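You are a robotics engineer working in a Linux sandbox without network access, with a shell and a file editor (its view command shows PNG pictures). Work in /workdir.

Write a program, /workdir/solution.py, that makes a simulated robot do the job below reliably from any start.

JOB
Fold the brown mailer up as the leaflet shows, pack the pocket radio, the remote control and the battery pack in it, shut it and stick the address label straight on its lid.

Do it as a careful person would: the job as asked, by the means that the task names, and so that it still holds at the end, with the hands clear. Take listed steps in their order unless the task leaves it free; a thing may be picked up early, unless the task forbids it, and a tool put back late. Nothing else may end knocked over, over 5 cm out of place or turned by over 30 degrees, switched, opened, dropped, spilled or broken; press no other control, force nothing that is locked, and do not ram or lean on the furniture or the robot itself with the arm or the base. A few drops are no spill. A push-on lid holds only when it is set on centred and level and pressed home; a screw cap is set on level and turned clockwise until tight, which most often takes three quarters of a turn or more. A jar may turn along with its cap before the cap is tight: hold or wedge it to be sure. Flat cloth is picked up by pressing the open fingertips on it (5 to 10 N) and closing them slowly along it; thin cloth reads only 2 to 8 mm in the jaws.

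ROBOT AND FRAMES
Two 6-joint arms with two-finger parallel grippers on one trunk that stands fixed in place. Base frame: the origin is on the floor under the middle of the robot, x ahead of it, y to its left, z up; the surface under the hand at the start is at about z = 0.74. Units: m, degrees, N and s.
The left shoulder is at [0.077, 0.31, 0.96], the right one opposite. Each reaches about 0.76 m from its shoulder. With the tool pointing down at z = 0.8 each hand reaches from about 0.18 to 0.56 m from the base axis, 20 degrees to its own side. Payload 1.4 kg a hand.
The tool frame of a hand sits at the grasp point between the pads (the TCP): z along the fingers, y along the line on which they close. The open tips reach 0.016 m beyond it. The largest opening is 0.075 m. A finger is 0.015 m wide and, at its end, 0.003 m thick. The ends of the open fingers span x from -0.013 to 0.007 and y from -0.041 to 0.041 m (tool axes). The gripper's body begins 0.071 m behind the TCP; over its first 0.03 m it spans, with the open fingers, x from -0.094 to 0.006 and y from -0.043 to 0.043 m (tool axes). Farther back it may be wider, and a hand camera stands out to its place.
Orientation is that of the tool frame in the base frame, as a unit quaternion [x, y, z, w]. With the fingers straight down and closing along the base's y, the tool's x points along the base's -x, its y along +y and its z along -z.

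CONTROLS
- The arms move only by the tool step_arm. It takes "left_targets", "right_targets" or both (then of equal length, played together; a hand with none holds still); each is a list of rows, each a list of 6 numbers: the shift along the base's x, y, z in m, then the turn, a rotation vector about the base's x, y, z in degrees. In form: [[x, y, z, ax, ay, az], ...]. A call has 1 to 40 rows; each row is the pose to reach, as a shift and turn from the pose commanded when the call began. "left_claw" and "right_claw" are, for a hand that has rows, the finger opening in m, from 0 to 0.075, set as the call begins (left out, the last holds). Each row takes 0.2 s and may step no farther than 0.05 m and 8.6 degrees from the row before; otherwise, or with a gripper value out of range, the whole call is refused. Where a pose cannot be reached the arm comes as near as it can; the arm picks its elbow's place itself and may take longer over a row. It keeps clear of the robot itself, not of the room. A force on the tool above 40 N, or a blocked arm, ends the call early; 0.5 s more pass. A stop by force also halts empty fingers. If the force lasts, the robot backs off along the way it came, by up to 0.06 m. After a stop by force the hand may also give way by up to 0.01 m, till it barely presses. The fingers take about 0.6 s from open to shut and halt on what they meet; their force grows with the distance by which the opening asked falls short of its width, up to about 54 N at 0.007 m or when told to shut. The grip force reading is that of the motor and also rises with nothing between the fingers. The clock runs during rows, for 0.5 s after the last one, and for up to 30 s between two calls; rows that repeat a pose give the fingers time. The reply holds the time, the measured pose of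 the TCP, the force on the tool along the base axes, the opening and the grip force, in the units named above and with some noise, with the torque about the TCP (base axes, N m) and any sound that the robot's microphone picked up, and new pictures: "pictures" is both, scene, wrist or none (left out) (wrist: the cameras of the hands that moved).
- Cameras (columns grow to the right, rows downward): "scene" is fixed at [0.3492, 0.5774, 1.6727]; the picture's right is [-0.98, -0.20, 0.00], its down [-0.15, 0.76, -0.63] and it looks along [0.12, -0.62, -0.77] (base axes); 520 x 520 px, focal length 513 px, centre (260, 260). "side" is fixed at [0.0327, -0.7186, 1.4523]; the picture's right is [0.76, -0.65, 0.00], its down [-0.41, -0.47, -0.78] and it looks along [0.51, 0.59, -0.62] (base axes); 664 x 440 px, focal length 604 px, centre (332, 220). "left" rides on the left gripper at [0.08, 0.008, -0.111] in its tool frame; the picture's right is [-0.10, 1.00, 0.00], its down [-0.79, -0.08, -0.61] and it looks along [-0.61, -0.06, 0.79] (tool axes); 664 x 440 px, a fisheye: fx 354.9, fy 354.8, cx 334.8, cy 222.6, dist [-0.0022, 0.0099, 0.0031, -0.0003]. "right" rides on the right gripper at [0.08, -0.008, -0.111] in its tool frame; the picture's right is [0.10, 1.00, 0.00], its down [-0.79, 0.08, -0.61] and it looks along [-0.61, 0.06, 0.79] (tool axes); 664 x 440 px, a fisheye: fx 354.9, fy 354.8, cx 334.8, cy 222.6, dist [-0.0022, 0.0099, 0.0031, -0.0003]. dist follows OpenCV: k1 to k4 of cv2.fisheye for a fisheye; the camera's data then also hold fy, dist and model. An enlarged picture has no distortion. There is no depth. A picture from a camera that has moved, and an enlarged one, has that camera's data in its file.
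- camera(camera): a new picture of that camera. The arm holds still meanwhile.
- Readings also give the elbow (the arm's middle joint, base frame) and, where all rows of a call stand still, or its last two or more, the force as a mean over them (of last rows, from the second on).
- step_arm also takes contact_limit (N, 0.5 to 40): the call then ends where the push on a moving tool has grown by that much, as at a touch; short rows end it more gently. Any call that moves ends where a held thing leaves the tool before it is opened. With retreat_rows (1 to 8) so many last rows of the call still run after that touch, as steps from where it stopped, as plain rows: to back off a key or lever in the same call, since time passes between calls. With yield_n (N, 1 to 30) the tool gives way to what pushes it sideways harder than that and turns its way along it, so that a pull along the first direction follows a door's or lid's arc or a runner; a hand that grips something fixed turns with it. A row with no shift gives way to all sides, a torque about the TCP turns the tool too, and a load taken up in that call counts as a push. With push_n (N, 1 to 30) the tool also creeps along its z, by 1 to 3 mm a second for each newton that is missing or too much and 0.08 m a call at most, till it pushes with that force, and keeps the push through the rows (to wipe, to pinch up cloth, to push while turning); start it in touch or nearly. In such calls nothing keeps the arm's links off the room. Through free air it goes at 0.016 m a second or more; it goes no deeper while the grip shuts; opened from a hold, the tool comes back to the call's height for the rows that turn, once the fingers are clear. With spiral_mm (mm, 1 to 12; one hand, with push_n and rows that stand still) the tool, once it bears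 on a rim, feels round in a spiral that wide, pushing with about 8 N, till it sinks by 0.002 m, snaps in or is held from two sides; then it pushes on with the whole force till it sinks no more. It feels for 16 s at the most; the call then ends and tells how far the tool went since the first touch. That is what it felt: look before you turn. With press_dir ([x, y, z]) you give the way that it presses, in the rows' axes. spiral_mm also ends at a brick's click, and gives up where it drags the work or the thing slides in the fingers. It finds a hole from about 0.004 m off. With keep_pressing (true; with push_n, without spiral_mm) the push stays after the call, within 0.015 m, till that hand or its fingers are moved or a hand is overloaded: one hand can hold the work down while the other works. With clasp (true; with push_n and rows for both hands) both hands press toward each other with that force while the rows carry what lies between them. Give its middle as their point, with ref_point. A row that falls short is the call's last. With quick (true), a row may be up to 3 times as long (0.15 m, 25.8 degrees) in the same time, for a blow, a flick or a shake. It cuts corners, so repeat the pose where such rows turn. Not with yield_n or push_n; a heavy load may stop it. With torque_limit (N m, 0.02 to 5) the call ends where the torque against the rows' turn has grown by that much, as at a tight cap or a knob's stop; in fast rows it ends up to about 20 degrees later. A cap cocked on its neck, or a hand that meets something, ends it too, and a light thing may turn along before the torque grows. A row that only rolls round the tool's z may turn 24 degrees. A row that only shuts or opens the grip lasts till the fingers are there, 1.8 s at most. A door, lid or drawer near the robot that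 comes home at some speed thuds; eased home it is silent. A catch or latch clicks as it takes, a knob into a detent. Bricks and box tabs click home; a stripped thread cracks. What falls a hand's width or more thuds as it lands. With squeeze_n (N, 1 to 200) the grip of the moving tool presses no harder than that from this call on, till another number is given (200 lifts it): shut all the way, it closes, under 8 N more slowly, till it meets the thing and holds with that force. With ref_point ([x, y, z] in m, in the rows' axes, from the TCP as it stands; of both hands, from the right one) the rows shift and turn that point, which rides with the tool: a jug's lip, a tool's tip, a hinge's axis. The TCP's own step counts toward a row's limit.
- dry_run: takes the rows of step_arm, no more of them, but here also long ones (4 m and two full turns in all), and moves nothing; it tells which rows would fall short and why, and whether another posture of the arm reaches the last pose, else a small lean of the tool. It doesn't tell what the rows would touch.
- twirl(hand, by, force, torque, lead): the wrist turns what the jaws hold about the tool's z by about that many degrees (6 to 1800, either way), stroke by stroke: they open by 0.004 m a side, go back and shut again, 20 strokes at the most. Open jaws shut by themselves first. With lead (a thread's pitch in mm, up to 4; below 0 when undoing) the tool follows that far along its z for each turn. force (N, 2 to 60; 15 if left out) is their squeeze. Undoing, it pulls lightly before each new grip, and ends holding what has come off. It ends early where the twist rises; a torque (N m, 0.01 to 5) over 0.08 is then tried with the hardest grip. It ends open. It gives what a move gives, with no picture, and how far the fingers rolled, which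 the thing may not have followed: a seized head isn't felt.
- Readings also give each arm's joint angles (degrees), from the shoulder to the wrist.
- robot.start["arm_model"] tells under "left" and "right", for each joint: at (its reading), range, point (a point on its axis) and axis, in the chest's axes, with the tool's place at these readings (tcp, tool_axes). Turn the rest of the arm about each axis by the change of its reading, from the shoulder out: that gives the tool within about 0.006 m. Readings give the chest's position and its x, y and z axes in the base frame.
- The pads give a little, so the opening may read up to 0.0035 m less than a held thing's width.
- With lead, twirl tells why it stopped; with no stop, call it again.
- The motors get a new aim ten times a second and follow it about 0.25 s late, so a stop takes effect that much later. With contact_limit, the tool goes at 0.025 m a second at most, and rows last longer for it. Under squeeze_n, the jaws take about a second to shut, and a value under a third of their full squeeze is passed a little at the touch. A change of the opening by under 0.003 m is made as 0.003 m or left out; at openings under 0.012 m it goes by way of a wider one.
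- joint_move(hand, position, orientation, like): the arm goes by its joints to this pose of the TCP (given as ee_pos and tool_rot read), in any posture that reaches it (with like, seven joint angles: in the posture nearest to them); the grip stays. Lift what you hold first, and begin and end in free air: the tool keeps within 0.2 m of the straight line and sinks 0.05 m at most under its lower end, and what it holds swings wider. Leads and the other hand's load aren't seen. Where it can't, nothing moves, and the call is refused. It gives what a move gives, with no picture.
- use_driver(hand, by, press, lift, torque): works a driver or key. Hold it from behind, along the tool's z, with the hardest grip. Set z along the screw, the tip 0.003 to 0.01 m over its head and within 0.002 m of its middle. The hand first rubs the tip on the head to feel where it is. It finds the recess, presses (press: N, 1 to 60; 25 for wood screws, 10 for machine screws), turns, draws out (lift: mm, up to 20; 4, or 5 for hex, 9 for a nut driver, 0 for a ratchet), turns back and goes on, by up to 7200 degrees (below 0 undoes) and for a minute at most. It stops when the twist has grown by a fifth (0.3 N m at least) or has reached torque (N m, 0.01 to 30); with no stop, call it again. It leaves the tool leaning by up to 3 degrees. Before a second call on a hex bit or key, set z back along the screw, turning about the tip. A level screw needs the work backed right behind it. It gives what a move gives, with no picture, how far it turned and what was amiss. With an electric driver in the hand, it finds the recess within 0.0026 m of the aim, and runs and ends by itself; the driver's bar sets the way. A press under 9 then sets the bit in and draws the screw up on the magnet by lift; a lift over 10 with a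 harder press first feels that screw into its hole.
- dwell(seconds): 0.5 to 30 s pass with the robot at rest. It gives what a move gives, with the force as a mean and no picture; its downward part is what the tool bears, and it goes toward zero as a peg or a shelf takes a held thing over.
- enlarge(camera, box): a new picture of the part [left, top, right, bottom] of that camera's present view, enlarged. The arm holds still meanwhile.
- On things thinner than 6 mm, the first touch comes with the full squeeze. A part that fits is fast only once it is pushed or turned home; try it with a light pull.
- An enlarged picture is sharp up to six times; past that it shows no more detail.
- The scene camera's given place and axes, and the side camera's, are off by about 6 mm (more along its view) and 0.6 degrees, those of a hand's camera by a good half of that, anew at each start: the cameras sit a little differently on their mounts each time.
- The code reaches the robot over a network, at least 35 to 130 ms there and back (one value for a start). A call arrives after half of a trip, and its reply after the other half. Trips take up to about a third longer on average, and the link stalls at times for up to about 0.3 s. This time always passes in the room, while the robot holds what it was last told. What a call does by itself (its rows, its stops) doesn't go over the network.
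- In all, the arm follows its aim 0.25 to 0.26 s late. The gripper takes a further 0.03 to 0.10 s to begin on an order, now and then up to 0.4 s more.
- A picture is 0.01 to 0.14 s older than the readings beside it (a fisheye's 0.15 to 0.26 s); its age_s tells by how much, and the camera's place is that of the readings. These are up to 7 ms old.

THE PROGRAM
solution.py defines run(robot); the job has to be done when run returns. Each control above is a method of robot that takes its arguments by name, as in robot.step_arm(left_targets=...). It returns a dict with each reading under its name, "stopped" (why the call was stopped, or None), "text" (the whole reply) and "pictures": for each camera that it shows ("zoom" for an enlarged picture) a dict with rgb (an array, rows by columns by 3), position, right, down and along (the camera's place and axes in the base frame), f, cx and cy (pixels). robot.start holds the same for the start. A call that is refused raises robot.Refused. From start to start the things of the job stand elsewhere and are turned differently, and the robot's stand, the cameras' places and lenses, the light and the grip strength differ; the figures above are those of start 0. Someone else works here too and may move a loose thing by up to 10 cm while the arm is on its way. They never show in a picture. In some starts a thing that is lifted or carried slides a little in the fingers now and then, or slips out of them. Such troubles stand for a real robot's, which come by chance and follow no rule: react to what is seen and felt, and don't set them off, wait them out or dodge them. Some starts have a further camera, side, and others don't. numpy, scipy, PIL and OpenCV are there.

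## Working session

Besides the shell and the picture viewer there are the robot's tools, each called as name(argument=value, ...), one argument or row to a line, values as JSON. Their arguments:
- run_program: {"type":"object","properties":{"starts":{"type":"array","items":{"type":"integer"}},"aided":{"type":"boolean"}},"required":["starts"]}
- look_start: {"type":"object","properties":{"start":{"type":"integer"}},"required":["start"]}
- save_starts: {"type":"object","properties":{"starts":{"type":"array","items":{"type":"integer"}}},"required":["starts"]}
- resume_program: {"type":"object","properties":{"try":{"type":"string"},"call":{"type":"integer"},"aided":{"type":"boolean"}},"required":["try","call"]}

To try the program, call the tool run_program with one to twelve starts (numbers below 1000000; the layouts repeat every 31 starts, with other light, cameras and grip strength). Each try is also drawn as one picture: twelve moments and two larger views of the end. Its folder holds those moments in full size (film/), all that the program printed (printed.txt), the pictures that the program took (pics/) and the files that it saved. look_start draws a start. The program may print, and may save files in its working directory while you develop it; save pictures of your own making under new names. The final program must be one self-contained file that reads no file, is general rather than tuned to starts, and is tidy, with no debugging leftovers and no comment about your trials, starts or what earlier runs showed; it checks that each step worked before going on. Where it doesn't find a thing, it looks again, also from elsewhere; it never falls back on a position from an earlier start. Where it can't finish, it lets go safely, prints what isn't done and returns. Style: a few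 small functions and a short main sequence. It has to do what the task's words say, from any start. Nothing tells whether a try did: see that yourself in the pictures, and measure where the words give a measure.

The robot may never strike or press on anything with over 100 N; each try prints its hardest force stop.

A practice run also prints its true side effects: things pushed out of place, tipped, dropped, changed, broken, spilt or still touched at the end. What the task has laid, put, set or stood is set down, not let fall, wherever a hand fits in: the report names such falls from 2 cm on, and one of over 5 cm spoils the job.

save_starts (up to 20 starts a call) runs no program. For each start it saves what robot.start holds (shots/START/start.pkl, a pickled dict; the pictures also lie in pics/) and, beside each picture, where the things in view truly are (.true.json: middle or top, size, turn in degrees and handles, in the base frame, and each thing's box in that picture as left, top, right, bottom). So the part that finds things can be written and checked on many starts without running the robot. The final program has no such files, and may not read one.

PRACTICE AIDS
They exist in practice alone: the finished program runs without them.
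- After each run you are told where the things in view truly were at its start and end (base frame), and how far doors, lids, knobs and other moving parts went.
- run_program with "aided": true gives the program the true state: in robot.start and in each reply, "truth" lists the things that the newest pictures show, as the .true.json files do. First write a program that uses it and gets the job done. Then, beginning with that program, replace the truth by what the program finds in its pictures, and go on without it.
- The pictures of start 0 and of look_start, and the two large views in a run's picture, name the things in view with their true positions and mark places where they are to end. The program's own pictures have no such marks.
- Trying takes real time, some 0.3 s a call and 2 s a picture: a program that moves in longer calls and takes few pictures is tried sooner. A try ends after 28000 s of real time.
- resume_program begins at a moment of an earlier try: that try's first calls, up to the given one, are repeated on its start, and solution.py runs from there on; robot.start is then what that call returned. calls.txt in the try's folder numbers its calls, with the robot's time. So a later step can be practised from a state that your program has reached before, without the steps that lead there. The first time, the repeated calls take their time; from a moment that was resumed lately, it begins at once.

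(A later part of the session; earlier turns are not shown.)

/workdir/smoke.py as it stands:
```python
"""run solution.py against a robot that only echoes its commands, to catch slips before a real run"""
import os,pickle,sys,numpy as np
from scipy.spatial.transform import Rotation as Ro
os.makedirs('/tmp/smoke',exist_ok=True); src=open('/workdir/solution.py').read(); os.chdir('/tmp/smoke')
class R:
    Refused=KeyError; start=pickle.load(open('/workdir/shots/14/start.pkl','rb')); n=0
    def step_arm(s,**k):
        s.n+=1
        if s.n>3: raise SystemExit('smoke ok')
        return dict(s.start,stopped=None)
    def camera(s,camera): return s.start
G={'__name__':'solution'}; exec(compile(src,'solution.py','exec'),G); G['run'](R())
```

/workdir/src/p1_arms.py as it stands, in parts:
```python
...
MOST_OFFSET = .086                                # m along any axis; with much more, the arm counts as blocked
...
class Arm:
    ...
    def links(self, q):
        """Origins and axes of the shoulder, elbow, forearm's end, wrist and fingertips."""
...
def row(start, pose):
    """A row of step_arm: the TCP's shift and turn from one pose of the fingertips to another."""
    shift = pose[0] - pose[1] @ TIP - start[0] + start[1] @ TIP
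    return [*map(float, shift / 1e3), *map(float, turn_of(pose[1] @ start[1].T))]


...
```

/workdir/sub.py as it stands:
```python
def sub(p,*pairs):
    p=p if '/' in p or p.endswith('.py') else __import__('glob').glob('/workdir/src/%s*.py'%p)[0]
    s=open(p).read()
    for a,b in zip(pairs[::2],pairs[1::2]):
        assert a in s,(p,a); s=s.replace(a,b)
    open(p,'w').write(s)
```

```bash
cd /workdir && cat > e.py <<'E'
from sub import sub
sub('p1','''        give /= max(1, np.abs(row(self.links(q)[-1], self.links(q + give)[-1])[:3]).max() / MOST_OFFSET)
''','''        for _ in range(2):
            give /= max(1, np.abs(row(self.links(q)[-1], self.links(q + give)[-1])[:3]).max() / MOST_OFFSET)
''')
E
python3 e.py; sed -n '1,/^def hold_down/p' src/p5_walls.py; ./lg 141_start93 38 66 | cut -c1-130
```

```text
# ---------------------------------------------------------------- front and back wall

WALL = 67.5
FRONT, BACK = vec(0, -54, 1.3), vec(0, 54, 1.3)


def ray(angle):
    """Direction from the front hinge along a wall that is folded up by that angle."""
    return vec(0, -cos(angle), sin(angle))


def slide_flat(job, shift):
    """Bear on the flat mailer with both hands and drag it; the fingertips creep, so they go a third farther."""
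    way = [Place(*job.box.pose + share * shift) for share in np.linspace(0, 1.35, 7)]

    def aim(arm, place, z, force=(0, 0, 0), hold=None):
        y, pitch = hold or holds[arm]
        return place.aim((arm.side * 125, y, z), closing_x(arm.side, 0, pitch), force)

    def merit(arm, hold):
        aims = [aim(arm, place, z, hold=hold) for place in (way[0], way[-1]) for z in (3, 90)]
        return min(headroom(job, arm, aims, 20), 20) - hold[0] / 40 - abs(hold[1]) / 10

    def path(arm):
        aims = [aim(arm, place, job.tip(arm)[2], (0, 0, -6)) for place in way]
        drag = aims[-1].tip - aims[0].tip
        drag *= 3 / max(8, np.linalg.norm(drag))
        return aims[:1] + [at._replace(load=at.load + np.r_[drag, 0, 0, 0]) for at in aims[1:]]

    holds = {arm: max(product((0, 85), (0, 15, -15, -30)), key=partial(merit, arm)) for arm in job.arms}
    job.travel({arm: aim(arm, way[0], 90) for arm in job.arms}, claw=20)
    job.press({arm: aim(arm, way[0], 3) for arm in job.arms}, 6)
    job.both(path, step=10, turn=3, rest=1)
    job.both(lambda arm: [aim(arm, way[-1], z) for z in (15, 90)], step=20)
    job.mailer.put(*job.box.pose + shift)


def lay_out(job):
    """Bring the flat mailer square before the robot, with its front wall on the table."""
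    turn = np.interp(job.edge, (260, 350), (0, 14))
    x = max(job.edge + 135 + turn / 2, np.clip(job.fold["x"], 380, 400))
    job.review()
    for _ in range(6):
        before = state_at(job.box.pose)
        shift = vec(x, roomy_y(job, x, -90 - turn, -75), -90 - turn) - job.box.pose
        if (abs(shift) < (10, 25, 8 - turn / 4)).all():
            return
        slide_flat(job, shift / max(1, *abs(shift) / (70, 60, 25)))
        job.review(before)
    raise Trouble("the mailer would not slide into place")


def pry_front(job, along, pitch):
    """Grip the flat front wall between its hinge and its edge, and roll it up a little."""
    arm, box, inner = job.right, job.box, vec(0, -37.5, 0)

    def aim(point, tilt, at, push=0, torque=0):
        return box.aim(point, closing_y(1, -tilt, pitch), (0, 0, -push), (torque, 0, 0), at)

    foot = vec(along, -49.5, 0)
    job.travel({arm: aim(foot + 70 * Z, -2, inner)}, claw=75)
    job.go(arm, aim(foot + 16 * Z, -2, inner))
    job.go(arm, aim(foot + 2 * Z, -2, inner), step=5)
    foot[2] = job.tip(arm, inner)[2]
    job.go(arm, aim(foot, -2, inner, 20, .75))
    job.go(arm, aim(foot, -2, .95 * inner, 20, .75), claw=WALL - 6, squeeze=16, rest=4)
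    inner = inner * arm.opening / 75
    foot = job.tip(arm, inner)
    job.go(arm, *[aim(foot, tilt, inner, 20, -.2 * (tilt > -2)) for tilt in range(-2, 39, 2)], step=4, rest=3)
    job.go(arm, aim(foot, 38, inner), claw=75, rest=2)
    job.go(arm, aim(foot + (0, -10, 25), 38, inner), aim(foot + (0, -10, 70), 12, inner))


def pinch_front(job, along, pitch):
    """Close on the edge of the slanting front wall and follow it up; returns the radius of the pinch."""
    arm, box, start, lean = job.right, job.box, job.fold["front"], 15
    depth = (WALL * sin(start) - 4.7 + 6 * sin(pitch)) / cos(lean)

    def span(angle):
        return max(3, depth * cos(angle + lean) / sin(angle + lean) + 3)

    def aim(angle, opening, gap=0):
        edge = FRONT + along * X + WALL * ray(angle)
        return box.aim(edge - depth * ray(90 - lean) + (opening / 2 - gap) * ray(180 - lean),
                       closing_y(1, lean, pitch), (0, 0, -3 * (angle > start)))

    opening = min(75, span(start) + 18)
    ready, back = aim(start, opening, 9), box.axes @ ray(90 - lean)
    job.travel({arm: ready.shifted(max(25, depth + 15) * back + 35 * Z)}, claw=opening)
    job.go(arm, ready.shifted(max(15, depth + 10) * back), ready.shifted(15 * back), step=18)
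    job.go(arm, ready, step=3)
    job.go(arm, aim(start, span(start)), claw=0, squeeze=25, rest=3)
    if start < 46:
        job.go(arm, *[aim(angle, span(angle)) for angle in np.arange(start + 4, 50, 4)], step=6)
    job.go(arm, *[aim(angle, span(angle)) for angle in np.linspace(max(49, start), 75, 8)[1:]],
           claw=0, squeeze=200, step=6, rest=2)
    return min(WALL - 8, (job.tip(arm)[2] - 1.3) / sin(75))


def raise_front(job):
    """Work the front wall up until the right hand holds it deep between its fingers."""
    arm = job.right
    for attempt in range(12):
        along, angle = (60, 45, 70)[attempt % 3], job.fold["front"]
        if angle < 11:
            pry_front(job, along, (-20, -14, -26)[attempt % 3] - max(0, job.fold["x"] - 430) / 7)
            job.expect("front", 12, 8)
        else:
            radius = pinch_front(job, 60, -20 if angle < 34 else -30)
            if arm.opening > 1 and angle >= 34:
                job.expect("front", 75, 6)
                return
            if arm.opening > 1:
                def aim(angle, roll, *load):
                    return job.box.aim(FRONT + 60 * X + radius * ray(angle), closing_y(1, roll, -20), *load)
                job.go(arm, *[aim(t, 86 - t, (0, 0, -5), (-.25, 0, 0)) for t in (80, 85, 90)], rest=15)
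                job.go(arm, *[aim(t, 15) for t in (80, 70, 60, 50)])
            job.expect("front", 44 if arm.opening > 1 else angle)
            job.let_go(arm, 50, 50)
        job.review()
    raise Trouble("the front wall would not come up")


class Pinch:
    """A hand's hold on the front wall, by which it steadies, tilts or slides the mailer."""

    def __init__(self, job, arm, pitch):
        self.job, self.arm, self.pitch = job, arm, pitch
        self.along, self.radius = job.tip(arm)[0], (job.tip(arm)[2] - 1.3) / sin(job.fold["front"])

    def aim(self, angle, push=0, rest=87):
        return self.job.box.aim(FRONT + self.along * X + self.radius * ray(angle), closing_y(self.arm.side, 90 - angle, self.pitch),
                                (0, 0, -push), (-.41 * np.radians(angle - rest), 0, 0))

    def slide(self, x, y, yaw, angle, rest=87):
        job = self.job
        job.go(self.arm, self.aim(angle, 0, rest))
        job.mailer.put(x, y, yaw)
        job.go(self.arm, self.aim(angle, 0, rest), step=12, turn=3)
        job.expect("front", angle, 4)
        self.steady(angle, rest)

    def steady(self, angle, rest=87):
        """Bear down, and have the other hand see where the mailer has come to lie."""
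        self.job.go(self.arm, self.aim(angle, 10, rest), rest=1)
        self.job.look(self.job.other(self.arm))
        self.along = self.job.tip(self.arm)[0]

    def release(self):
        """Bend the wall past upright, to make good what its crease has lost, and let it go."""
        self.job.go(self.arm, self.aim(95, 5), rest=8)
        self.job.go(self.arm, self.aim(87))
        self.job.let_go(self.arm, 30, 100)
        self.job.expect("front", 86, 5)


def hold_down(job, point, force):
 #38 t54 lay_out:966 L[-202 -71 150]>[-203 -75 147] o74.5 f[-1 0 1] s5 R[173 -9 150]>[173 -13 150] o75.0 f[0 1 0] s4 
LOOK 3 #40 lay_out:966 m0.95 0.6s [433.7 -121.1 -104.4] > [430. -115.3 -101.2] err [-5. -10.3 -1.2] 
 #41 t58 pry_front:978 R[60 -87 69]>[61 -85 69] o75.0 f[0 0 0] s3 
 #42 t59 pry_front:979 R[60 -87 15]>[60 -85 15] o75.0 f[0 0 -1] s3 
 #43 t60 pry_front:980 R[60 -87 1]>[62 -86 4] o75.0 f[-3 2 -7] s9 
 #44 t62 pry_front:982 R[60 -87 4]>[64 -89 2] o74.9 f[0 0 -18] s17 
 #45 t64 pry_front:983 R[60 -85 4]>[63 -90 1] o72.6 f[0 0 -18] s20 
 #46 t67 pry_front:986 R[63 -82 25]>[60 -88 19] o63.4 f[0 0 0] s3 !! stopped in row 17 (right hand): the force on the tool passed 
PRINT raise_walls: stopped in row 17 (right hand): the force on the tool passed its limit at 40 N (the readings are from after the
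 #47 t68 withdraw:1857 R[60 -88 19]>[61 -90 22] o74.8 f[-1 0 -2] s4 
 #48 t70 withdraw:1857 R[69 -78 51]>[72 -79 47] o75.0 f[0 0 3] s2 
 #49 t71 withdraw:1857 R[76 -71 68]>[79 -71 64] o75.0 f[0 0 4] s1 
 #50 t72 withdraw:1857 R[76 -71 113]>[80 -70 109] o75.0 f[0 0 3] s2 
 #51 t74 withdraw:1857 R[76 -71 158]>[80 -70 153] o75.0 f[0 0 4] s2 
 #52 t77 L[-200 -58 150]>[-200 -59 148] o74.5 f[0 0 0] s4 R[178 -17 150]>[181 -18 145] o75.0 f[-1 1 1] s2 
LOOK 4 #54 m0.94 1.2s [430. -115.3 -101.2] > [431.9 -115.1 -101.1] err [-5.1 -10.1 -1.1] 
 #55 t79 lay_out:959 L[-200 -58 150]>[-199 -61 149] o74.5 f[-1 0 1] s3 R[178 -17 150]>[180 -16 148] o75.0 f[-1 0 0] s2 
LOOK 5 #57 lay_out:959 m0.94 0.2s [431.9 -115.1 -101.1] > [432.2 -114.8 -101.1] err [-4.8 -9.8 -1.1] 
 #58 t83 pry_front:978 R[60 -87 69]>[61 -88 69] o75.0 f[-2 1 -2] s1 
 #59 t84 pry_front:979 R[60 -87 15]>[61 -88 14] o75.0 f[-1 0 -1] s2 
 #60 t85 pry_front:980 R[60 -87 1]>[62 -89 4] o75.0 f[-3 2 -8] s8 
 #61 t87 pry_front:982 R[60 -87 5]>[64 -92 2] o74.8 f[-1 0 -20] s16 
 #62 t88 pry_front:983 R[60 -85 5]>[63 -92 1] o70.6 f[-1 1 -20] s20 
 #63 t94 pry_front:986 R[63 -85 24]>[64 -83 22] o63.4 f[-1 -3 -18] s15 
 #64 t96 pry_front:987 R[63 -85 24]>[62 -88 30] o74.8 f[-1 1 -3] s3 
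 #65 t98 pry_front:988 R[63 -101 80]>[64 -102 79] o75.0 f[-1 0 0] s3 
 #66 t101 raise_front:1037 L[-200 -58 150]>[-199 -59 149] o74.5 f[-1 -1 1] s3 R[178 -18 150]>[179 -20 149] o75.0 f[-1 1 0] s2 
LOOK 6 #68 raise_front:1037 m0.95 0.2s [432.2 -114.8 -101.1] > [430.2 -114.9 -101.2] err [-4.8 -9.9 -1.2] fr=12>16(?)~1
```

```bash
cd /workdir && ./b all && python3 smoke.py 2>&1 | tail -3
```

```text
2010 solution.py
smoke ok
```

run_program(
  starts=[93,95,99,201,202,203,204,205,206,207],
  aided=true,
)

```text
start 93: the program ran to its end; ended at 950 s after 535 calls; force stops 0; side effects: none; picture: runs/148_start93/film.png
truly, at the start (base frame, m): brown mailer middle [0.453, -0.14, 0.741], turned -129.0 degrees; pocket radio middle [0.407, 0.209, 0.748], turned -94.0 degrees; brown mailer inside top [0.456, -0.143, 0.743], turned -129.0 degrees; remote control middle [0.486, 0.251, 0.748], turned -89.0 degrees; battery pack middle [0.594, 0.232, 0.748], turned -75.0 degrees; address label middle [0.534, -0.466, 0.815], turned -98.0 degrees; brown mailer right front ear middle [0.311, -0.179, 0.741], turned to -0.0 degrees (shut 90.0, open 0.0); brown mailer right outer wall middle [0.37, -0.244, 0.741], turned to -0.0 degrees (shut 90.0, open 0.0); brown mailer right wall top middle [0.346, -0.273, 0.741], turned to -0.0 degrees (shut 90.0, open 0.0); brown mailer right inner wall middle [0.323, -0.301, 0.741], turned to 0.0 degrees (shut 90.0, open 0.0); brown mailer front wall middle [0.384, -0.085, 0.741], turned to 0.0 degrees (shut 90.0, open 0.0); brown mailer right back ear middle [0.446, -0.287, 0.741], turned to 0.0 degrees (shut 90.0, open 0.0); brown mailer back wall middle [0.521, -0.195, 0.741], turned to -0.0 degrees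 (shut 90.0, open 0.0); brown mailer right lid wing middle [0.518, -0.337, 0.741], turned to 0.0 degrees (shut 90.0, open 0.0); brown mailer left front ear middle [0.459, 0.007, 0.741], turned to -0.0 degrees (shut 90.0, open 0.0); brown mailer lid middle [0.589, -0.249, 0.741], turned to -0.0 degrees (shut 90.0, open 0.0)
truly, at the end (base frame, m): address label middle [0.441, -0.009, 0.809], turned -70.0 degrees; brown mailer left wall top middle [0.401, 0.097, 0.81], turned to 84.7 degrees (shut 90.0, open 0.0); brown mailer right wall top middle [0.469, -0.081, 0.81], turned to 85.3 degrees (shut 90.0, open 0.0); brown mailer left outer wall middle [0.4, 0.1, 0.776], turned to 89.6 degrees (shut 90.0, open 0.0); brown mailer left lid wing middle [0.405, 0.09, 0.782], turned to 89.1 degrees (shut 90.0, open 0.0); brown mailer left inner wall middle [0.402, 0.093, 0.777], turned to 94.6 degrees (shut 90.0, open 0.0); brown mailer right outer wall middle [0.47, -0.084, 0.776], turned to 89.6 degrees (shut 90.0, open 0.0); brown mailer right lid wing middle [0.467, -0.073, 0.782], turned to 89.1 degrees (shut 90.0, open 0.0); brown mailer right inner wall middle [0.467, -0.077, 0.777], turned to 94.0 degrees (shut 90.0, open 0.0); brown mailer lid middle [0.435, 0.008, 0.807], turned to 91.4 degrees (shut 90.0, open 0.0); brown mailer front wall middle [0.384, -0.011, 0.775], turned to 89.3 degrees (shut 90.0, open 0.0); brown mailer tuck flap middle [0.387, -0.01, 0.774], turned to 88.2 degrees (shut 90.0, open 0.0); brown mailer back wall middle [0.485, 0.027, 0.776], turned to 91.1 degrees (shut 90.0, open 0.0); label feeder middle [0.571, -0.471, 0.777], turned -98.0 degrees; teal shorts middle [0.639, 0.509, 0.776], its own corners (two of the hem, then the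 upper outer ends) [[0.589, 0.521, 0.741], [0.595, 0.403, 0.741], [0.705, 0.391, 0.744], [0.727, 0.54, 0.742]], the middle of its top edge [0.659, 0.433, 0.741], 18% lying open
truly, parts that move: brown mailer right front ear turns from 90 (shut) to 0 (open) degrees: -0 at the start, -69.6 to 163.6 on the way, 89.5 at the end; brown mailer right outer wall turns from 90 (shut) to 0 (open) degrees: -0 at the start, -0 to 90.4 on the way, 89.6 at the end; brown mailer right wall top turns from 90 (shut) to 0 (open) degrees: -0 at the start, -0.4 to 99.4 on the way, 85.3 at the end; brown mailer right inner wall turns from 90 (shut) to 0 (open) degrees: 0 at the start, -0.2 to 109.9 on the way, 94 at the end; brown mailer front wall turns from 90 (shut) to 0 (open) degrees: 0 at the start, -0.4 to 160.6 on the way, 89.3 at the end; brown mailer right back ear turns from 90 (shut) to 0 (open) degrees: 0 at the start, 0 to 145.8 on the way, 89.5 at the end; brown mailer back wall turns from 90 (shut) to 0 (open) degrees: -0 at the start, -0.6 to 108.8 on the way, 91.1 at the end; brown mailer right lid wing turns from 90 (shut) to 0 (open) degrees: 0 at the start, 0 to 101.1 on the way, 89.1 at the end
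pack: the fingers missed the pocket radio
all done 531 calls

start 95: the program ran to its end; ended at 883 s after 507 calls; force stops 0; side effects: none; picture: runs/148_start95/film.png
truly, at the start (base frame, m): brown mailer middle [0.409, -0.117, 0.741], turned -87.0 degrees; pocket radio middle [0.41, 0.188, 0.748], turned -93.0 degrees; brown mailer inside top [0.413, -0.117, 0.743], turned -87.0 degrees; remote control middle [0.496, 0.21, 0.748], turned -99.0 degrees; battery pack middle [0.588, 0.145, 0.748], turned -115.0 degrees; address label middle [0.504, -0.5, 0.815], turned -99.0 degrees; brown mailer front wall middle [0.321, -0.121, 0.741], turned to 0.0 degrees (shut 90.0, open 0.0); brown mailer right front ear middle [0.328, -0.24, 0.741], turned to -0.0 degrees (shut 90.0, open 0.0); brown mailer right outer wall middle [0.416, -0.249, 0.741], turned to -0.0 degrees (shut 90.0, open 0.0); brown mailer right wall top middle [0.417, -0.286, 0.741], turned to 0.0 degrees (shut 90.0, open 0.0); brown mailer left front ear middle [0.317, -0.002, 0.741], turned to -0.0 degrees (shut 90.0, open 0.0); brown mailer right inner wall middle [0.419, -0.323, 0.741], turned to 0.0 degrees (shut 90.0, open 0.0); brown mailer back wall middle [0.497, -0.112, 0.741], turned to -0.0 degrees (shut 90.0, open 0.0); brown mailer right back ear middle [0.501, -0.231, 0.741], turned to 0.0 degrees (shut 90.0, open 0.0); brown mailer left outer wall middle [0.402, 0.016, 0.741], turned to -0.0 degrees (shut 90.0, open 0.0); brown mailer left wall top middle [0.4, 0.053, 0.741], turned to 0.0 degrees (shut 90.0, open 0.0)
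truly, at the end (base frame, m): address label middle [0.44, -0.014, 0.809], turned -70.0 degrees; brown mailer left wall top middle [0.397, 0.093, 0.81], turned to 84.8 degrees (shut 90.0, open 0.0); brown mailer right wall top middle [0.465, -0.085, 0.81], turned to 85.8 degrees (shut 90.0, open 0.0); brown mailer left outer wall middle [0.396, 0.096, 0.776], turned to 89.6 degrees (shut 90.0, open 0.0); brown mailer left lid wing middle [0.401, 0.086, 0.782], turned to 89.1 degrees (shut 90.0, open 0.0); brown mailer left inner wall middle [0.398, 0.089, 0.777], turned to 94.6 degrees (shut 90.0, open 0.0); brown mailer right outer wall middle [0.466, -0.088, 0.776], turned to 89.6 degrees (shut 90.0, open 0.0); brown mailer right lid wing middle [0.464, -0.077, 0.782], turned to 89.1 degrees (shut 90.0, open 0.0); brown mailer right inner wall middle [0.464, -0.081, 0.777], turned to 93.6 degrees (shut 90.0, open 0.0); brown mailer lid middle [0.431, 0.004, 0.807], turned to 91.5 degrees (shut 90.0, open 0.0); brown mailer front wall middle [0.38, -0.016, 0.775], turned to 89.3 degrees (shut 90.0, open 0.0); brown mailer tuck flap middle [0.383, -0.015, 0.774], turned to 88.2 degrees (shut 90.0, open 0.0); brown mailer back wall middle [0.481, 0.023, 0.776], turned to 91.1 degrees (shut 90.0, open 0.0); label feeder middle [0.541, -0.506, 0.777], turned -99.0 degrees; teal shorts middle [0.639, 0.459, 0.776], its own corners (two of the hem, then the upper outer ends) [[0.589, 0.471, 0.741], [0.595, 0.353, 0.741], [0.705, 0.341, 0.744], [0.727, 0.49, 0.742]], the middle of its top edge [0.659, 0.383, 0.741], 18% lying open
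truly, parts that move: brown mailer front wall turns from 90 (shut) to 0 (open) degrees: 0 at the start, -2.5 to 161.5 on the way, 89.3 at the end; brown mailer right front ear turns from 90 (shut) to 0 (open) degrees: -0 at the start, -76.4 to 164.4 on the way, 89.5 at the end; brown mailer right outer wall turns from 90 (shut) to 0 (open) degrees: -0 at the start, -0 to 90.4 on the way, 89.6 at the end; brown mailer right wall top turns from 90 (shut) to 0 (open) degrees: 0 at the start, -0.2 to 99.4 on the way, 85.8 at the end; brown mailer left front ear turns from 90 (shut) to 0 (open) degrees: -0 at the start, -78.9 to 165.9 on the way, 89.5 at the end; brown mailer right inner wall turns from 90 (shut) to 0 (open) degrees: 0 at the start, -0.2 to 110.3 on the way, 93.6 at the end; brown mailer back wall turns from 90 (shut) to 0 (open) degrees: -0 at the start, -0.2 to 109.6 on the way, 91.1 at the end; brown mailer right back ear turns from 90 (shut) to 0 (open) degrees: 0 at the start, 0 to 143.8 on the way, 89.5 at the end
all done 503 calls

start 99: the program ran to its end; ended at 886 s after 509 calls; force stops 0; side effects: none; picture: runs/148_start99/film.png
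truly, at the start (base frame, m): brown mailer middle [0.429, -0.142, 0.741], turned -69.0 degrees; pocket radio middle [0.387, 0.153, 0.748], turned -112.0 degrees; brown mailer inside top [0.432, -0.141, 0.743], turned -69.0 degrees; remote control middle [0.477, 0.2, 0.748], turned -95.0 degrees; battery pack middle [0.549, 0.162, 0.748], turned -62.0 degrees; address label middle [0.479, -0.516, 0.815], turned -94.0 degrees; brown mailer front wall middle [0.347, -0.174, 0.741], turned to 0.0 degrees (shut 90.0, open 0.0); brown mailer right front ear middle [0.391, -0.284, 0.741], turned to -0.0 degrees (shut 90.0, open 0.0); brown mailer right outer wall middle [0.476, -0.266, 0.741], turned to -0.0 degrees (shut 90.0, open 0.0); brown mailer left front ear middle [0.305, -0.062, 0.741], turned to -0.0 degrees (shut 90.0, open 0.0); brown mailer back wall middle [0.511, -0.11, 0.741], turned to -0.0 degrees (shut 90.0, open 0.0); brown mailer left outer wall middle [0.381, -0.018, 0.741], turned to -0.0 degrees (shut 90.0, open 0.0); brown mailer right wall top middle [0.49, -0.301, 0.741], turned to 0.0 degrees (shut 90.0, open 0.0); brown mailer right back ear middle [0.552, -0.222, 0.741], turned to 0.0 degrees (shut 90.0, open 0.0); brown mailer left wall top middle [0.368, 0.016, 0.741], turned to 0.0 degrees (shut 90.0, open 0.0); brown mailer right inner wall middle [0.503, -0.335, 0.741], turned to 0.0 degrees (shut 90.0, open 0.0)
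truly, at the end (base frame, m): address label middle [0.431, -0.02, 0.809], turned -71.0 degrees; brown mailer left wall top middle [0.39, 0.087, 0.81], turned to 84.1 degrees (shut 90.0, open 0.0); brown mailer right wall top middle [0.456, -0.092, 0.81], turned to 85.4 degrees (shut 90.0, open 0.0); brown mailer left outer wall middle [0.389, 0.09, 0.776], turned to 89.6 degrees (shut 90.0, open 0.0); brown mailer left lid wing middle [0.394, 0.08, 0.782], turned to 89.1 degrees (shut 90.0, open 0.0); brown mailer left inner wall middle [0.391, 0.083, 0.777], turned to 95.3 degrees (shut 90.0, open 0.0); brown mailer right outer wall middle [0.457, -0.095, 0.776], turned to 89.6 degrees (shut 90.0, open 0.0); brown mailer right lid wing middle [0.455, -0.084, 0.782], turned to 89.1 degrees (shut 90.0, open 0.0); brown mailer right inner wall middle [0.455, -0.088, 0.777], turned to 94.0 degrees (shut 90.0, open 0.0); brown mailer lid middle [0.423, -0.003, 0.807], turned to 91.5 degrees (shut 90.0, open 0.0); brown mailer front wall middle [0.372, -0.022, 0.775], turned to 89.3 degrees (shut 90.0, open 0.0); brown mailer tuck flap middle [0.375, -0.021, 0.774], turned to 88.2 degrees (shut 90.0, open 0.0); brown mailer back wall middle [0.473, 0.016, 0.776], turned to 91.1 degrees (shut 90.0, open 0.0); label feeder middle [0.516, -0.519, 0.777], turned -94.0 degrees; teal shorts middle [0.639, 0.459, 0.776], its own corners (two of the hem, then the upper outer ends) [[0.589, 0.471, 0.741], [0.595, 0.353, 0.741], [0.705, 0.341, 0.744], [0.727, 0.49, 0.742]], the middle of its top edge [0.659, 0.383, 0.741], 18% lying open
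truly, parts that move: brown mailer front wall turns from 90 (shut) to 0 (open) degrees: 0 at the start, -3.1 to 161.4 on the way, 89.3 at the end; brown mailer right front ear turns from 90 (shut) to 0 (open) degrees: -0 at the start, -74.7 to 164.8 on the way, 89.5 at the end; brown mailer right outer wall turns from 90 (shut) to 0 (open) degrees: -0 at the start, -0 to 90.4 on the way, 89.6 at the end; brown mailer left front ear turns from 90 (shut) to 0 (open) degrees: -0 at the start, -78.8 to 164.6 on the way, 89.5 at the end; brown mailer back wall turns from 90 (shut) to 0 (open) degrees: -0 at the start, -0.6 to 111.1 on the way, 91.1 at the end; brown mailer left outer wall turns from 90 (shut) to 0 (open) degrees: -0 at the start, -0 to 90.4 on the way, 89.6 at the end; brown mailer right wall top turns from 90 (shut) to 0 (open) degrees: 0 at the start, 0 to 99.1 on the way, 85.4 at the end; brown mailer right back ear turns from 90 (shut) to 0 (open) degrees: 0 at the start, 0 to 148.6 on the way, 89.5 at the end
all done 505 calls

start 201: the program ran to its end; ended at 883 s after 507 calls; force stops 0; side effects: none; picture: runs/148_start201/film.png
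truly, at the start (base frame, m): brown mailer middle [0.368, -0.13, 0.741], turned -109.0 degrees; pocket radio middle [0.334, 0.198, 0.748], turned -84.0 degrees; brown mailer inside top [0.372, -0.131, 0.743], turned -109.0 degrees; remote control middle [0.427, 0.25, 0.748], turned -108.0 degrees; battery pack middle [0.528, 0.233, 0.748], turned -71.0 degrees; address label middle [0.479, -0.481, 0.815], turned -86.0 degrees; brown mailer front wall middle [0.286, -0.101, 0.741], turned to 0.0 degrees (shut 90.0, open 0.0); brown mailer right front ear middle [0.247, -0.213, 0.741], turned to -0.0 degrees (shut 90.0, open 0.0); brown mailer right outer wall middle [0.325, -0.255, 0.741], turned to -0.0 degrees (shut 90.0, open 0.0); brown mailer back wall middle [0.452, -0.159, 0.741], turned to -0.0 degrees (shut 90.0, open 0.0); brown mailer left front ear middle [0.326, 0.011, 0.741], turned to -0.0 degrees (shut 90.0, open 0.0); brown mailer right wall top middle [0.312, -0.29, 0.741], turned to 0.0 degrees (shut 90.0, open 0.0); brown mailer left outer wall middle [0.412, -0.005, 0.741], turned to -0.0 degrees (shut 90.0, open 0.0); brown mailer right back ear middle [0.411, -0.271, 0.741], turned to 0.0 degrees (shut 90.0, open 0.0); brown mailer right inner wall middle [0.3, -0.325, 0.741], turned to 0.0 degrees (shut 90.0, open 0.0); brown mailer left back ear middle [0.489, -0.046, 0.741], turned to 0.0 degrees (shut 90.0, open 0.0)
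truly, at the end (base frame, m): address label middle [0.431, -0.009, 0.809], turned -62.0 degrees; brown mailer left wall top middle [0.376, 0.088, 0.81], turned to 84.2 degrees (shut 90.0, open 0.0); brown mailer right wall top middle [0.472, -0.076, 0.81], turned to 84.7 degrees (shut 90.0, open 0.0); brown mailer right front ear middle [0.445, -0.091, 0.774], turned to 89.5 degrees (shut 90.0, open 0.0); brown mailer left outer wall middle [0.374, 0.091, 0.776], turned to 89.6 degrees (shut 90.0, open 0.0); brown mailer left lid wing middle [0.381, 0.083, 0.782], turned to 89.1 degrees (shut 90.0, open 0.0); brown mailer left inner wall middle [0.378, 0.085, 0.777], turned to 95.2 degrees (shut 90.0, open 0.0); brown mailer right outer wall middle [0.473, -0.079, 0.776], turned to 89.6 degrees (shut 90.0, open 0.0); brown mailer right lid wing middle [0.469, -0.068, 0.782], turned to 89.1 degrees (shut 90.0, open 0.0); brown mailer right inner wall middle [0.47, -0.073, 0.777], turned to 94.7 degrees (shut 90.0, open 0.0); brown mailer front wall middle [0.377, -0.021, 0.775], turned to 89.3 degrees (shut 90.0, open 0.0); brown mailer tuck flap middle [0.379, -0.02, 0.774], turned to 88.2 degrees (shut 90.0, open 0.0); brown mailer lid middle [0.424, 0.006, 0.807], turned to 91.4 degrees (shut 90.0, open 0.0); brown mailer back wall middle [0.47, 0.033, 0.776], turned to 91.1 degrees (shut 90.0, open 0.0); label feeder middle [0.517, -0.478, 0.777], turned -86.0 degrees; teal shorts middle [0.589, 0.509, 0.776], its own corners (two of the hem, then the upper outer ends) [[0.539, 0.522, 0.741], [0.544, 0.404, 0.741], [0.655, 0.391, 0.744], [0.677, 0.54, 0.742]], the middle of its top edge [0.609, 0.434, 0.741], 18% lying open
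truly, parts that move: brown mailer front wall turns from 90 (shut) to 0 (open) degrees: 0 at the start, 0 to 161.1 on the way, 89.3 at the end; brown mailer right front ear turns from 90 (shut) to 0 (open) degrees: -0 at the start, -72.6 to 163.9 on the way, 89.5 at the end; brown mailer right outer wall turns from 90 (shut) to 0 (open) degrees: -0 at the start, -0 to 90.4 on the way, 89.6 at the end; brown mailer back wall turns from 90 (shut) to 0 (open) degrees: -0 at the start, -0.2 to 108.8 on the way, 91.1 at the end; brown mailer left front ear turns from 90 (shut) to 0 (open) degrees: -0 at the start, -77.7 to 165.4 on the way, 89.5 at the end; brown mailer right wall top turns from 90 (shut) to 0 (open) degrees: 0 at the start, -0.2 to 99.2 on the way, 84.7 at the end; brown mailer left outer wall turns from 90 (shut) to 0 (open) degrees: -0 at the start, -0 to 90.4 on the way, 89.6 at the end; brown mailer right back ear turns from 90 (shut) to 0 (open) degrees: 0 at the start, 0 to 148 on the way, 89.5 at the end
all done 503 calls

start 202: the program ran to its end; ended at 864 s after 493 calls; force stops 0; side effects: none; picture: runs/148_start202/film.png
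truly, at the start (base frame, m): brown mailer middle [0.378, -0.042, 0.741], turned -68.0 degrees; pocket radio middle [0.282, 0.334, 0.748], turned -77.0 degrees; brown mailer inside top [0.382, -0.041, 0.743], turned -68.0 degrees; remote control middle [0.401, 0.322, 0.748], turned -119.0 degrees; battery pack middle [0.492, 0.338, 0.748], turned -84.0 degrees; address label middle [0.406, -0.369, 0.815], turned -66.0 degrees; brown mailer left inner wall middle [0.299, 0.149, 0.741], turned to 0.0 degrees (shut 90.0, open 0.0); brown mailer left wall top middle [0.313, 0.115, 0.741], turned to 0.0 degrees (shut 90.0, open 0.0); brown mailer left outer wall middle [0.328, 0.08, 0.741], turned to -0.0 degrees (shut 90.0, open 0.0); brown mailer left back ear middle [0.413, 0.101, 0.741], turned to 0.0 degrees (shut 90.0, open 0.0); brown mailer front wall middle [0.297, -0.076, 0.741], turned to 0.0 degrees (shut 90.0, open 0.0); brown mailer left front ear middle [0.253, 0.034, 0.741], turned to -0.0 degrees (shut 90.0, open 0.0); brown mailer left lid wing middle [0.496, 0.128, 0.741], turned to 0.0 degrees (shut 90.0, open 0.0); brown mailer right front ear middle [0.344, -0.185, 0.741], turned to -0.0 degrees (shut 90.0, open 0.0); brown mailer right outer wall middle [0.429, -0.165, 0.741], turned to -0.0 degrees (shut 90.0, open 0.0); brown mailer back wall middle [0.46, -0.009, 0.741], turned to -0.0 degrees (shut 90.0, open 0.0)
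truly, at the end (base frame, m): address label middle [0.438, -0.02, 0.809], turned -62.0 degrees; brown mailer left wall top middle [0.381, 0.083, 0.81], turned to 85.4 degrees (shut 90.0, open 0.0); brown mailer right wall top middle [0.474, -0.084, 0.81], turned to 85.8 degrees (shut 90.0, open 0.0); brown mailer left outer wall middle [0.38, 0.086, 0.776], turned to 89.6 degrees (shut 90.0, open 0.0); brown mailer right front ear middle [0.447, -0.098, 0.774], turned to 89.5 degrees (shut 90.0, open 0.0); brown mailer left lid wing middle [0.387, 0.077, 0.782], turned to 89.1 degrees (shut 90.0, open 0.0); brown mailer left inner wall middle [0.383, 0.08, 0.777], turned to 94.0 degrees (shut 90.0, open 0.0); brown mailer right outer wall middle [0.475, -0.087, 0.776], turned to 89.6 degrees (shut 90.0, open 0.0); brown mailer right lid wing middle [0.472, -0.076, 0.782], turned to 89.1 degrees (shut 90.0, open 0.0); brown mailer right inner wall middle [0.472, -0.08, 0.777], turned to 93.6 degrees (shut 90.0, open 0.0); label feeder middle [0.44, -0.353, 0.777], turned -66.0 degrees; brown mailer front wall middle [0.38, -0.027, 0.775], turned to 89.3 degrees (shut 90.0, open 0.0); brown mailer tuck flap middle [0.383, -0.025, 0.774], turned to 88.1 degrees (shut 90.0, open 0.0); brown mailer lid middle [0.428, 0.0, 0.807], turned to 91.5 degrees (shut 90.0, open 0.0); brown mailer back wall middle [0.474, 0.025, 0.776], turned to 91.0 degrees (shut 90.0, open 0.0); duster middle [0.445, -0.572, 0.761], its own corners [[0.521, -0.52, 0.741], [0.526, -0.598, 0.741], [0.37, -0.607, 0.741], [0.474, -0.53, 0.768]], 23% lying open
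truly, parts that move: brown mailer left inner wall turns from 90 (shut) to 0 (open) degrees: 0 at the start, 0 to 109.7 on the way, 94 at the end; brown mailer left wall top turns from 90 (shut) to 0 (open) degrees: 0 at the start, 0 to 98.3 on the way, 85.4 at the end; brown mailer left outer wall turns from 90 (shut) to 0 (open) degrees: -0 at the start, -0 to 90.4 on the way, 89.6 at the end; brown mailer left back ear turns from 90 (shut) to 0 (open) degrees: 0 at the start, 0 to 145.5 on the way, 89.5 at the end; brown mailer front wall turns from 90 (shut) to 0 (open) degrees: 0 at the start, 0 to 160.9 on the way, 89.3 at the end; brown mailer left front ear turns from 90 (shut) to 0 (open) degrees: -0 at the start, -77.3 to 165.9 on the way, 89.5 at the end; brown mailer left lid wing turns from 90 (shut) to 0 (open) degrees: 0 at the start, 0 to 102.1 on the way, 89.1 at the end; brown mailer right front ear turns from 90 (shut) to 0 (open) degrees: -0 at the start, -72.8 to 164.4 on the way, 89.5 at the end
all done 489 calls

start 203: the program ran to its end; ended at 895 s after 511 calls; force stops 0; side effects: none; picture: runs/148_start203/film.png
truly, at the start (base frame, m): brown mailer middle [0.458, -0.055, 0.741], turned -73.0 degrees; pocket radio middle [0.422, 0.284, 0.748], turned -88.0 degrees; brown mailer inside top [0.461, -0.054, 0.743], turned -73.0 degrees; remote control middle [0.549, 0.278, 0.748], turned -101.0 degrees; battery pack middle [0.624, 0.289, 0.748], turned -94.0 degrees; address label middle [0.551, -0.448, 0.815], turned -58.0 degrees; brown mailer front wall middle [0.374, -0.081, 0.741], turned to -0.0 degrees (shut 90.0, open 0.0); brown mailer left front ear middle [0.34, 0.033, 0.741], turned to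 -0.0 degrees (shut 90.0, open 0.0); brown mailer right front ear middle [0.41, -0.194, 0.741], turned to -0.0 degrees (shut 90.0, open 0.0); brown mailer left outer wall middle [0.418, 0.072, 0.741], turned to -0.0 degrees (shut 90.0, open 0.0); brown mailer right outer wall middle [0.497, -0.181, 0.741], turned to -0.0 degrees (shut 90.0, open 0.0); brown mailer left wall top middle [0.407, 0.107, 0.741], turned to 0.0 degrees (shut 90.0, open 0.0); brown mailer right wall top middle [0.508, -0.217, 0.741], turned to 0.0 degrees (shut 90.0, open 0.0); brown mailer left inner wall middle [0.396, 0.142, 0.741], turned to 0.0 degrees (shut 90.0, open 0.0); brown mailer back wall middle [0.542, -0.029, 0.741], turned to -0.0 degrees (shut 90.0, open 0.0); brown mailer right inner wall middle [0.519, -0.252, 0.741], turned to 0.0 degrees (shut 90.0, open 0.0)
truly, at the end (base frame, m): address label middle [0.438, -0.022, 0.809], turned -62.0 degrees; brown mailer left wall top middle [0.387, 0.082, 0.81], turned to 84.8 degrees (shut 90.0, open 0.0); brown mailer right wall top middle [0.48, -0.084, 0.81], turned to 84.3 degrees (shut 90.0, open 0.0); brown mailer right front ear middle [0.453, -0.099, 0.774], turned to 89.5 degrees (shut 90.0, open 0.0); brown mailer left outer wall middle [0.385, 0.085, 0.776], turned to 89.6 degrees (shut 90.0, open 0.0); brown mailer left lid wing middle [0.392, 0.076, 0.782], turned to 89.1 degrees (shut 90.0, open 0.0); brown mailer left inner wall middle [0.389, 0.079, 0.777], turned to 94.6 degrees (shut 90.0, open 0.0); brown mailer right outer wall middle [0.481, -0.087, 0.776], turned to 89.6 degrees (shut 90.0, open 0.0); brown mailer right lid wing middle [0.477, -0.077, 0.782], turned to 89.1 degrees (shut 90.0, open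 0.0); brown mailer right inner wall middle [0.478, -0.081, 0.777], turned to 95.0 degrees (shut 90.0, open 0.0); brown mailer front wall middle [0.386, -0.028, 0.775], turned to 89.3 degrees (shut 90.0, open 0.0); brown mailer tuck flap middle [0.388, -0.026, 0.774], turned to 88.2 degrees (shut 90.0, open 0.0); brown mailer lid middle [0.434, -0.001, 0.807], turned to 91.4 degrees (shut 90.0, open 0.0); brown mailer back wall middle [0.48, 0.025, 0.776], turned to 91.1 degrees (shut 90.0, open 0.0); label feeder middle [0.582, -0.427, 0.777], turned -58.0 degrees
truly, parts that move: brown mailer front wall turns from 90 (shut) to 0 (open) degrees: -0 at the start, -4 to 161 on the way, 89.3 at the end; brown mailer left front ear turns from 90 (shut) to 0 (open) degrees: -0 at the start, -77.4 to 164.9 on the way, 89.5 at the end; brown mailer right front ear turns from 90 (shut) to 0 (open) degrees: -0 at the start, -72.4 to 164.3 on the way, 89.5 at the end; brown mailer left outer wall turns from 90 (shut) to 0 (open) degrees: -0 at the start, -0 to 90.4 on the way, 89.6 at the end; brown mailer right outer wall turns from 90 (shut) to 0 (open) degrees: -0 at the start, -0 to 90.4 on the way, 89.6 at the end; brown mailer left wall top turns from 90 (shut) to 0 (open) degrees: 0 at the start, -0.3 to 98.6 on the way, 84.8 at the end; brown mailer right wall top turns from 90 (shut) to 0 (open) degrees: 0 at the start, -0.2 to 99.5 on the way, 84.3 at the end; brown mailer left inner wall turns from 90 (shut) to 0 (open) degrees: 0 at the start, -0.2 to 110.6 on the way, 94.6 at the end
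pack: a finger came down on the battery pack
all done 507 calls

start 204: the program ran to its end; ended at 912 s after 505 calls; force stops 0; side effects: none; picture: runs/148_start204/film.png
truly, at the start (base frame, m): brown mailer middle [0.362, -0.121, 0.741], turned -125.0 degrees; pocket radio middle [0.299, 0.159, 0.748], turned -99.0 degrees; brown mailer inside top [0.365, -0.123, 0.743], turned -125.0 degrees; remote control middle [0.402, 0.204, 0.748], turned -61.0 degrees; battery pack middle [0.488, 0.151, 0.748], turned -96.0 degrees; address label middle [0.411, -0.52, 0.815], turned -94.0 degrees; brown mailer left front ear middle [0.359, 0.026, 0.741], turned to -0.0 degrees (shut 90.0, open 0.0); brown mailer right back ear middle [0.365, -0.268, 0.741], turned to 0.0 degrees (shut 90.0, open 0.0); brown mailer right outer wall middle [0.286, -0.229, 0.741], turned to -0.0 degrees (shut 90.0, open 0.0); brown mailer front wall middle [0.29, -0.071, 0.741], turned to 0.0 degrees (shut 90.0, open 0.0); brown mailer left outer wall middle [0.438, -0.012, 0.741], turned to -0.0 degrees (shut 90.0, open 0.0); brown mailer right wall top middle [0.264, -0.26, 0.741], turned to 0.0 degrees (shut 90.0, open 0.0); brown mailer left wall top middle [0.459, 0.018, 0.741], turned to 0.0 degrees (shut 90.0, open 0.0); brown mailer left inner wall middle [0.48, 0.049, 0.741], turned to 0.0 degrees (shut 90.0, open 0.0); brown mailer right inner wall middle [0.243, -0.29, 0.741], turned to 0.0 degrees (shut 90.0, open 0.0); brown mailer back wall middle [0.434, -0.171, 0.741], turned to -0.0 degrees (shut 90.0, open 0.0)
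truly, at the end (base frame, m): address label middle [0.43, -0.016, 0.809], turned -62.0 degrees; brown mailer left wall top middle [0.377, 0.085, 0.81], turned to 85.7 degrees (shut 90.0, open 0.0); brown mailer right wall top middle [0.47, -0.081, 0.81], turned to 86.0 degrees (shut 90.0, open 0.0); brown mailer right front ear middle [0.443, -0.096, 0.774], turned to 89.5 degrees (shut 90.0, open 0.0); brown mailer left outer wall middle [0.375, 0.088, 0.776], turned to 89.6 degrees (shut 90.0, open 0.0); brown mailer left lid wing middle [0.382, 0.079, 0.782], turned to 89.1 degrees (shut 90.0, open 0.0); brown mailer left inner wall middle [0.379, 0.082, 0.777], turned to 93.7 degrees (shut 90.0, open 0.0); brown mailer right outer wall middle [0.471, -0.084, 0.776], turned to 89.6 degrees (shut 90.0, open 0.0); brown mailer right lid wing middle [0.467, -0.073, 0.782], turned to 89.1 degrees (shut 90.0, open 0.0); brown mailer right inner wall middle [0.468, -0.077, 0.777], turned to 93.4 degrees (shut 90.0, open 0.0); brown mailer front wall middle [0.376, -0.024, 0.775], turned to 89.3 degrees (shut 90.0, open 0.0); brown mailer tuck flap middle [0.378, -0.023, 0.774], turned to 88.2 degrees (shut 90.0, open 0.0); brown mailer lid middle [0.423, 0.002, 0.807], turned to 91.4 degrees (shut 90.0, open 0.0); brown mailer back wall middle [0.47, 0.028, 0.776], turned to 91.1 degrees (shut 90.0, open 0.0); teal shorts middle [0.539, 0.459, 0.776], its own corners (two of the hem, then the upper outer ends) [[0.489, 0.471, 0.741], [0.495, 0.353, 0.741], [0.605, 0.341, 0.744], [0.627, 0.49, 0.742]], the middle of its top edge [0.559, 0.383, 0.741], 18% lying open; label feeder middle [0.448, -0.522, 0.777], turned -94.0 degrees
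truly, parts that move: brown mailer left front ear turns from 90 (shut) to 0 (open) degrees: -0 at the start, -77.6 to 165.4 on the way, 89.5 at the end; brown mailer right back ear turns from 90 (shut) to 0 (open) degrees: 0 at the start, 0 to 144.4 on the way, 89.5 at the end; brown mailer right outer wall turns from 90 (shut) to 0 (open) degrees: -0 at the start, -0 to 90.4 on the way, 89.6 at the end; brown mailer front wall turns from 90 (shut) to 0 (open) degrees: 0 at the start, -4.8 to 161 on the way, 89.3 at the end; brown mailer left outer wall turns from 90 (shut) to 0 (open) degrees: -0 at the start, -0 to 90.4 on the way, 89.6 at the end; brown mailer right wall top turns from 90 (shut) to 0 (open) degrees: 0 at the start, -0.2 to 99.2 on the way, 86 at the end; brown mailer left wall top turns from 90 (shut) to 0 (open) degrees: 0 at the start, -0.5 to 98.8 on the way, 85.7 at the end; brown mailer left inner wall turns from 90 (shut) to 0 (open) degrees: 0 at the start, -0.4 to 106.9 on the way, 93.7 at the end
all done 501 calls

start 205: the program ran to its end; ended at 923 s after 520 calls; force stops 0; side effects: none; picture: runs/148_start205/film.png
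truly, at the start (base frame, m): brown mailer middle [0.333, 0.057, 0.741], turned -61.0 degrees; pocket radio middle [0.277, 0.386, 0.748], turned -74.0 degrees; brown mailer inside top [0.337, 0.059, 0.743], turned -61.0 degrees; remote control middle [0.372, 0.427, 0.748], turned -88.0 degrees; battery pack middle [0.49, 0.335, 0.748], turned -67.0 degrees; address label middle [0.385, -0.314, 0.815], turned -82.0 degrees; brown mailer front wall middle [0.257, 0.014, 0.741], turned to 0.0 degrees (shut 90.0, open 0.0); brown mailer right front ear middle [0.316, -0.089, 0.741], turned to -0.0 degrees (shut 90.0, open 0.0); brown mailer right outer wall middle [0.398, -0.058, 0.741], turned to -0.0 degrees (shut 90.0, open 0.0); brown mailer left front ear middle [0.2, 0.119, 0.741], turned to -0.0 degrees (shut 90.0, open 0.0); brown mailer back wall middle [0.41, 0.1, 0.741], turned to -0.0 degrees (shut 90.0, open 0.0); brown mailer right wall top middle [0.417, -0.091, 0.741], turned to 0.0 degrees (shut 90.0, open 0.0); brown mailer left outer wall middle [0.269, 0.173, 0.741], turned to -0.0 degrees (shut 90.0, open 0.0); brown mailer left inner wall middle [0.232, 0.238, 0.741], turned to 0.0 degrees (shut 90.0, open 0.0); brown mailer left wall top middle [0.25, 0.205, 0.741], turned to 0.0 degrees (shut 90.0, open 0.0); brown mailer left back ear middle [0.351, 0.203, 0.741], turned to 0.0 degrees (shut 90.0, open 0.0)
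truly, at the end (base frame, m): address label middle [0.442, 0.042, 0.809], turned -70.0 degrees; brown mailer left wall top middle [0.403, 0.149, 0.81], turned to 85.1 degrees (shut 90.0, open 0.0); brown mailer right wall top middle [0.469, -0.03, 0.81], turned to 87.7 degrees (shut 90.0, open 0.0); brown mailer left outer wall middle [0.402, 0.152, 0.776], turned to 89.6 degrees (shut 90.0, open 0.0); brown mailer right front ear middle [0.44, -0.041, 0.774], turned to 89.5 degrees (shut 90.0, open 0.0); brown mailer left lid wing middle [0.408, 0.142, 0.782], turned to 89.1 degrees (shut 90.0, open 0.0); brown mailer left inner wall middle [0.405, 0.145, 0.777], turned to 94.3 degrees (shut 90.0, open 0.0); brown mailer right outer wall middle [0.47, -0.033, 0.776], turned to 89.6 degrees (shut 90.0, open 0.0); brown mailer right lid wing middle [0.468, -0.023, 0.782], turned to 88.6 degrees (shut 90.0, open 0.0); brown mailer right inner wall middle [0.468, -0.027, 0.776], turned to 92.1 degrees (shut 90.0, open 0.0); label feeder middle [0.422, -0.309, 0.777], turned -83.0 degrees; brown mailer lid middle [0.436, 0.059, 0.807], turned to 91.4 degrees (shut 90.0, open 0.0); brown mailer front wall middle [0.385, 0.041, 0.775], turned to 89.3 degrees (shut 90.0, open 0.0); brown mailer tuck flap middle [0.388, 0.042, 0.774], turned to 88.2 degrees (shut 90.0, open 0.0); brown mailer back wall middle [0.486, 0.078, 0.776], turned to 91.1 degrees (shut 90.0, open 0.0); duster middle [0.445, -0.522, 0.761], its own corners [[0.521, -0.47, 0.741], [0.525, -0.548, 0.741], [0.369, -0.557, 0.741], [0.474, -0.48, 0.768]], 23% lying open
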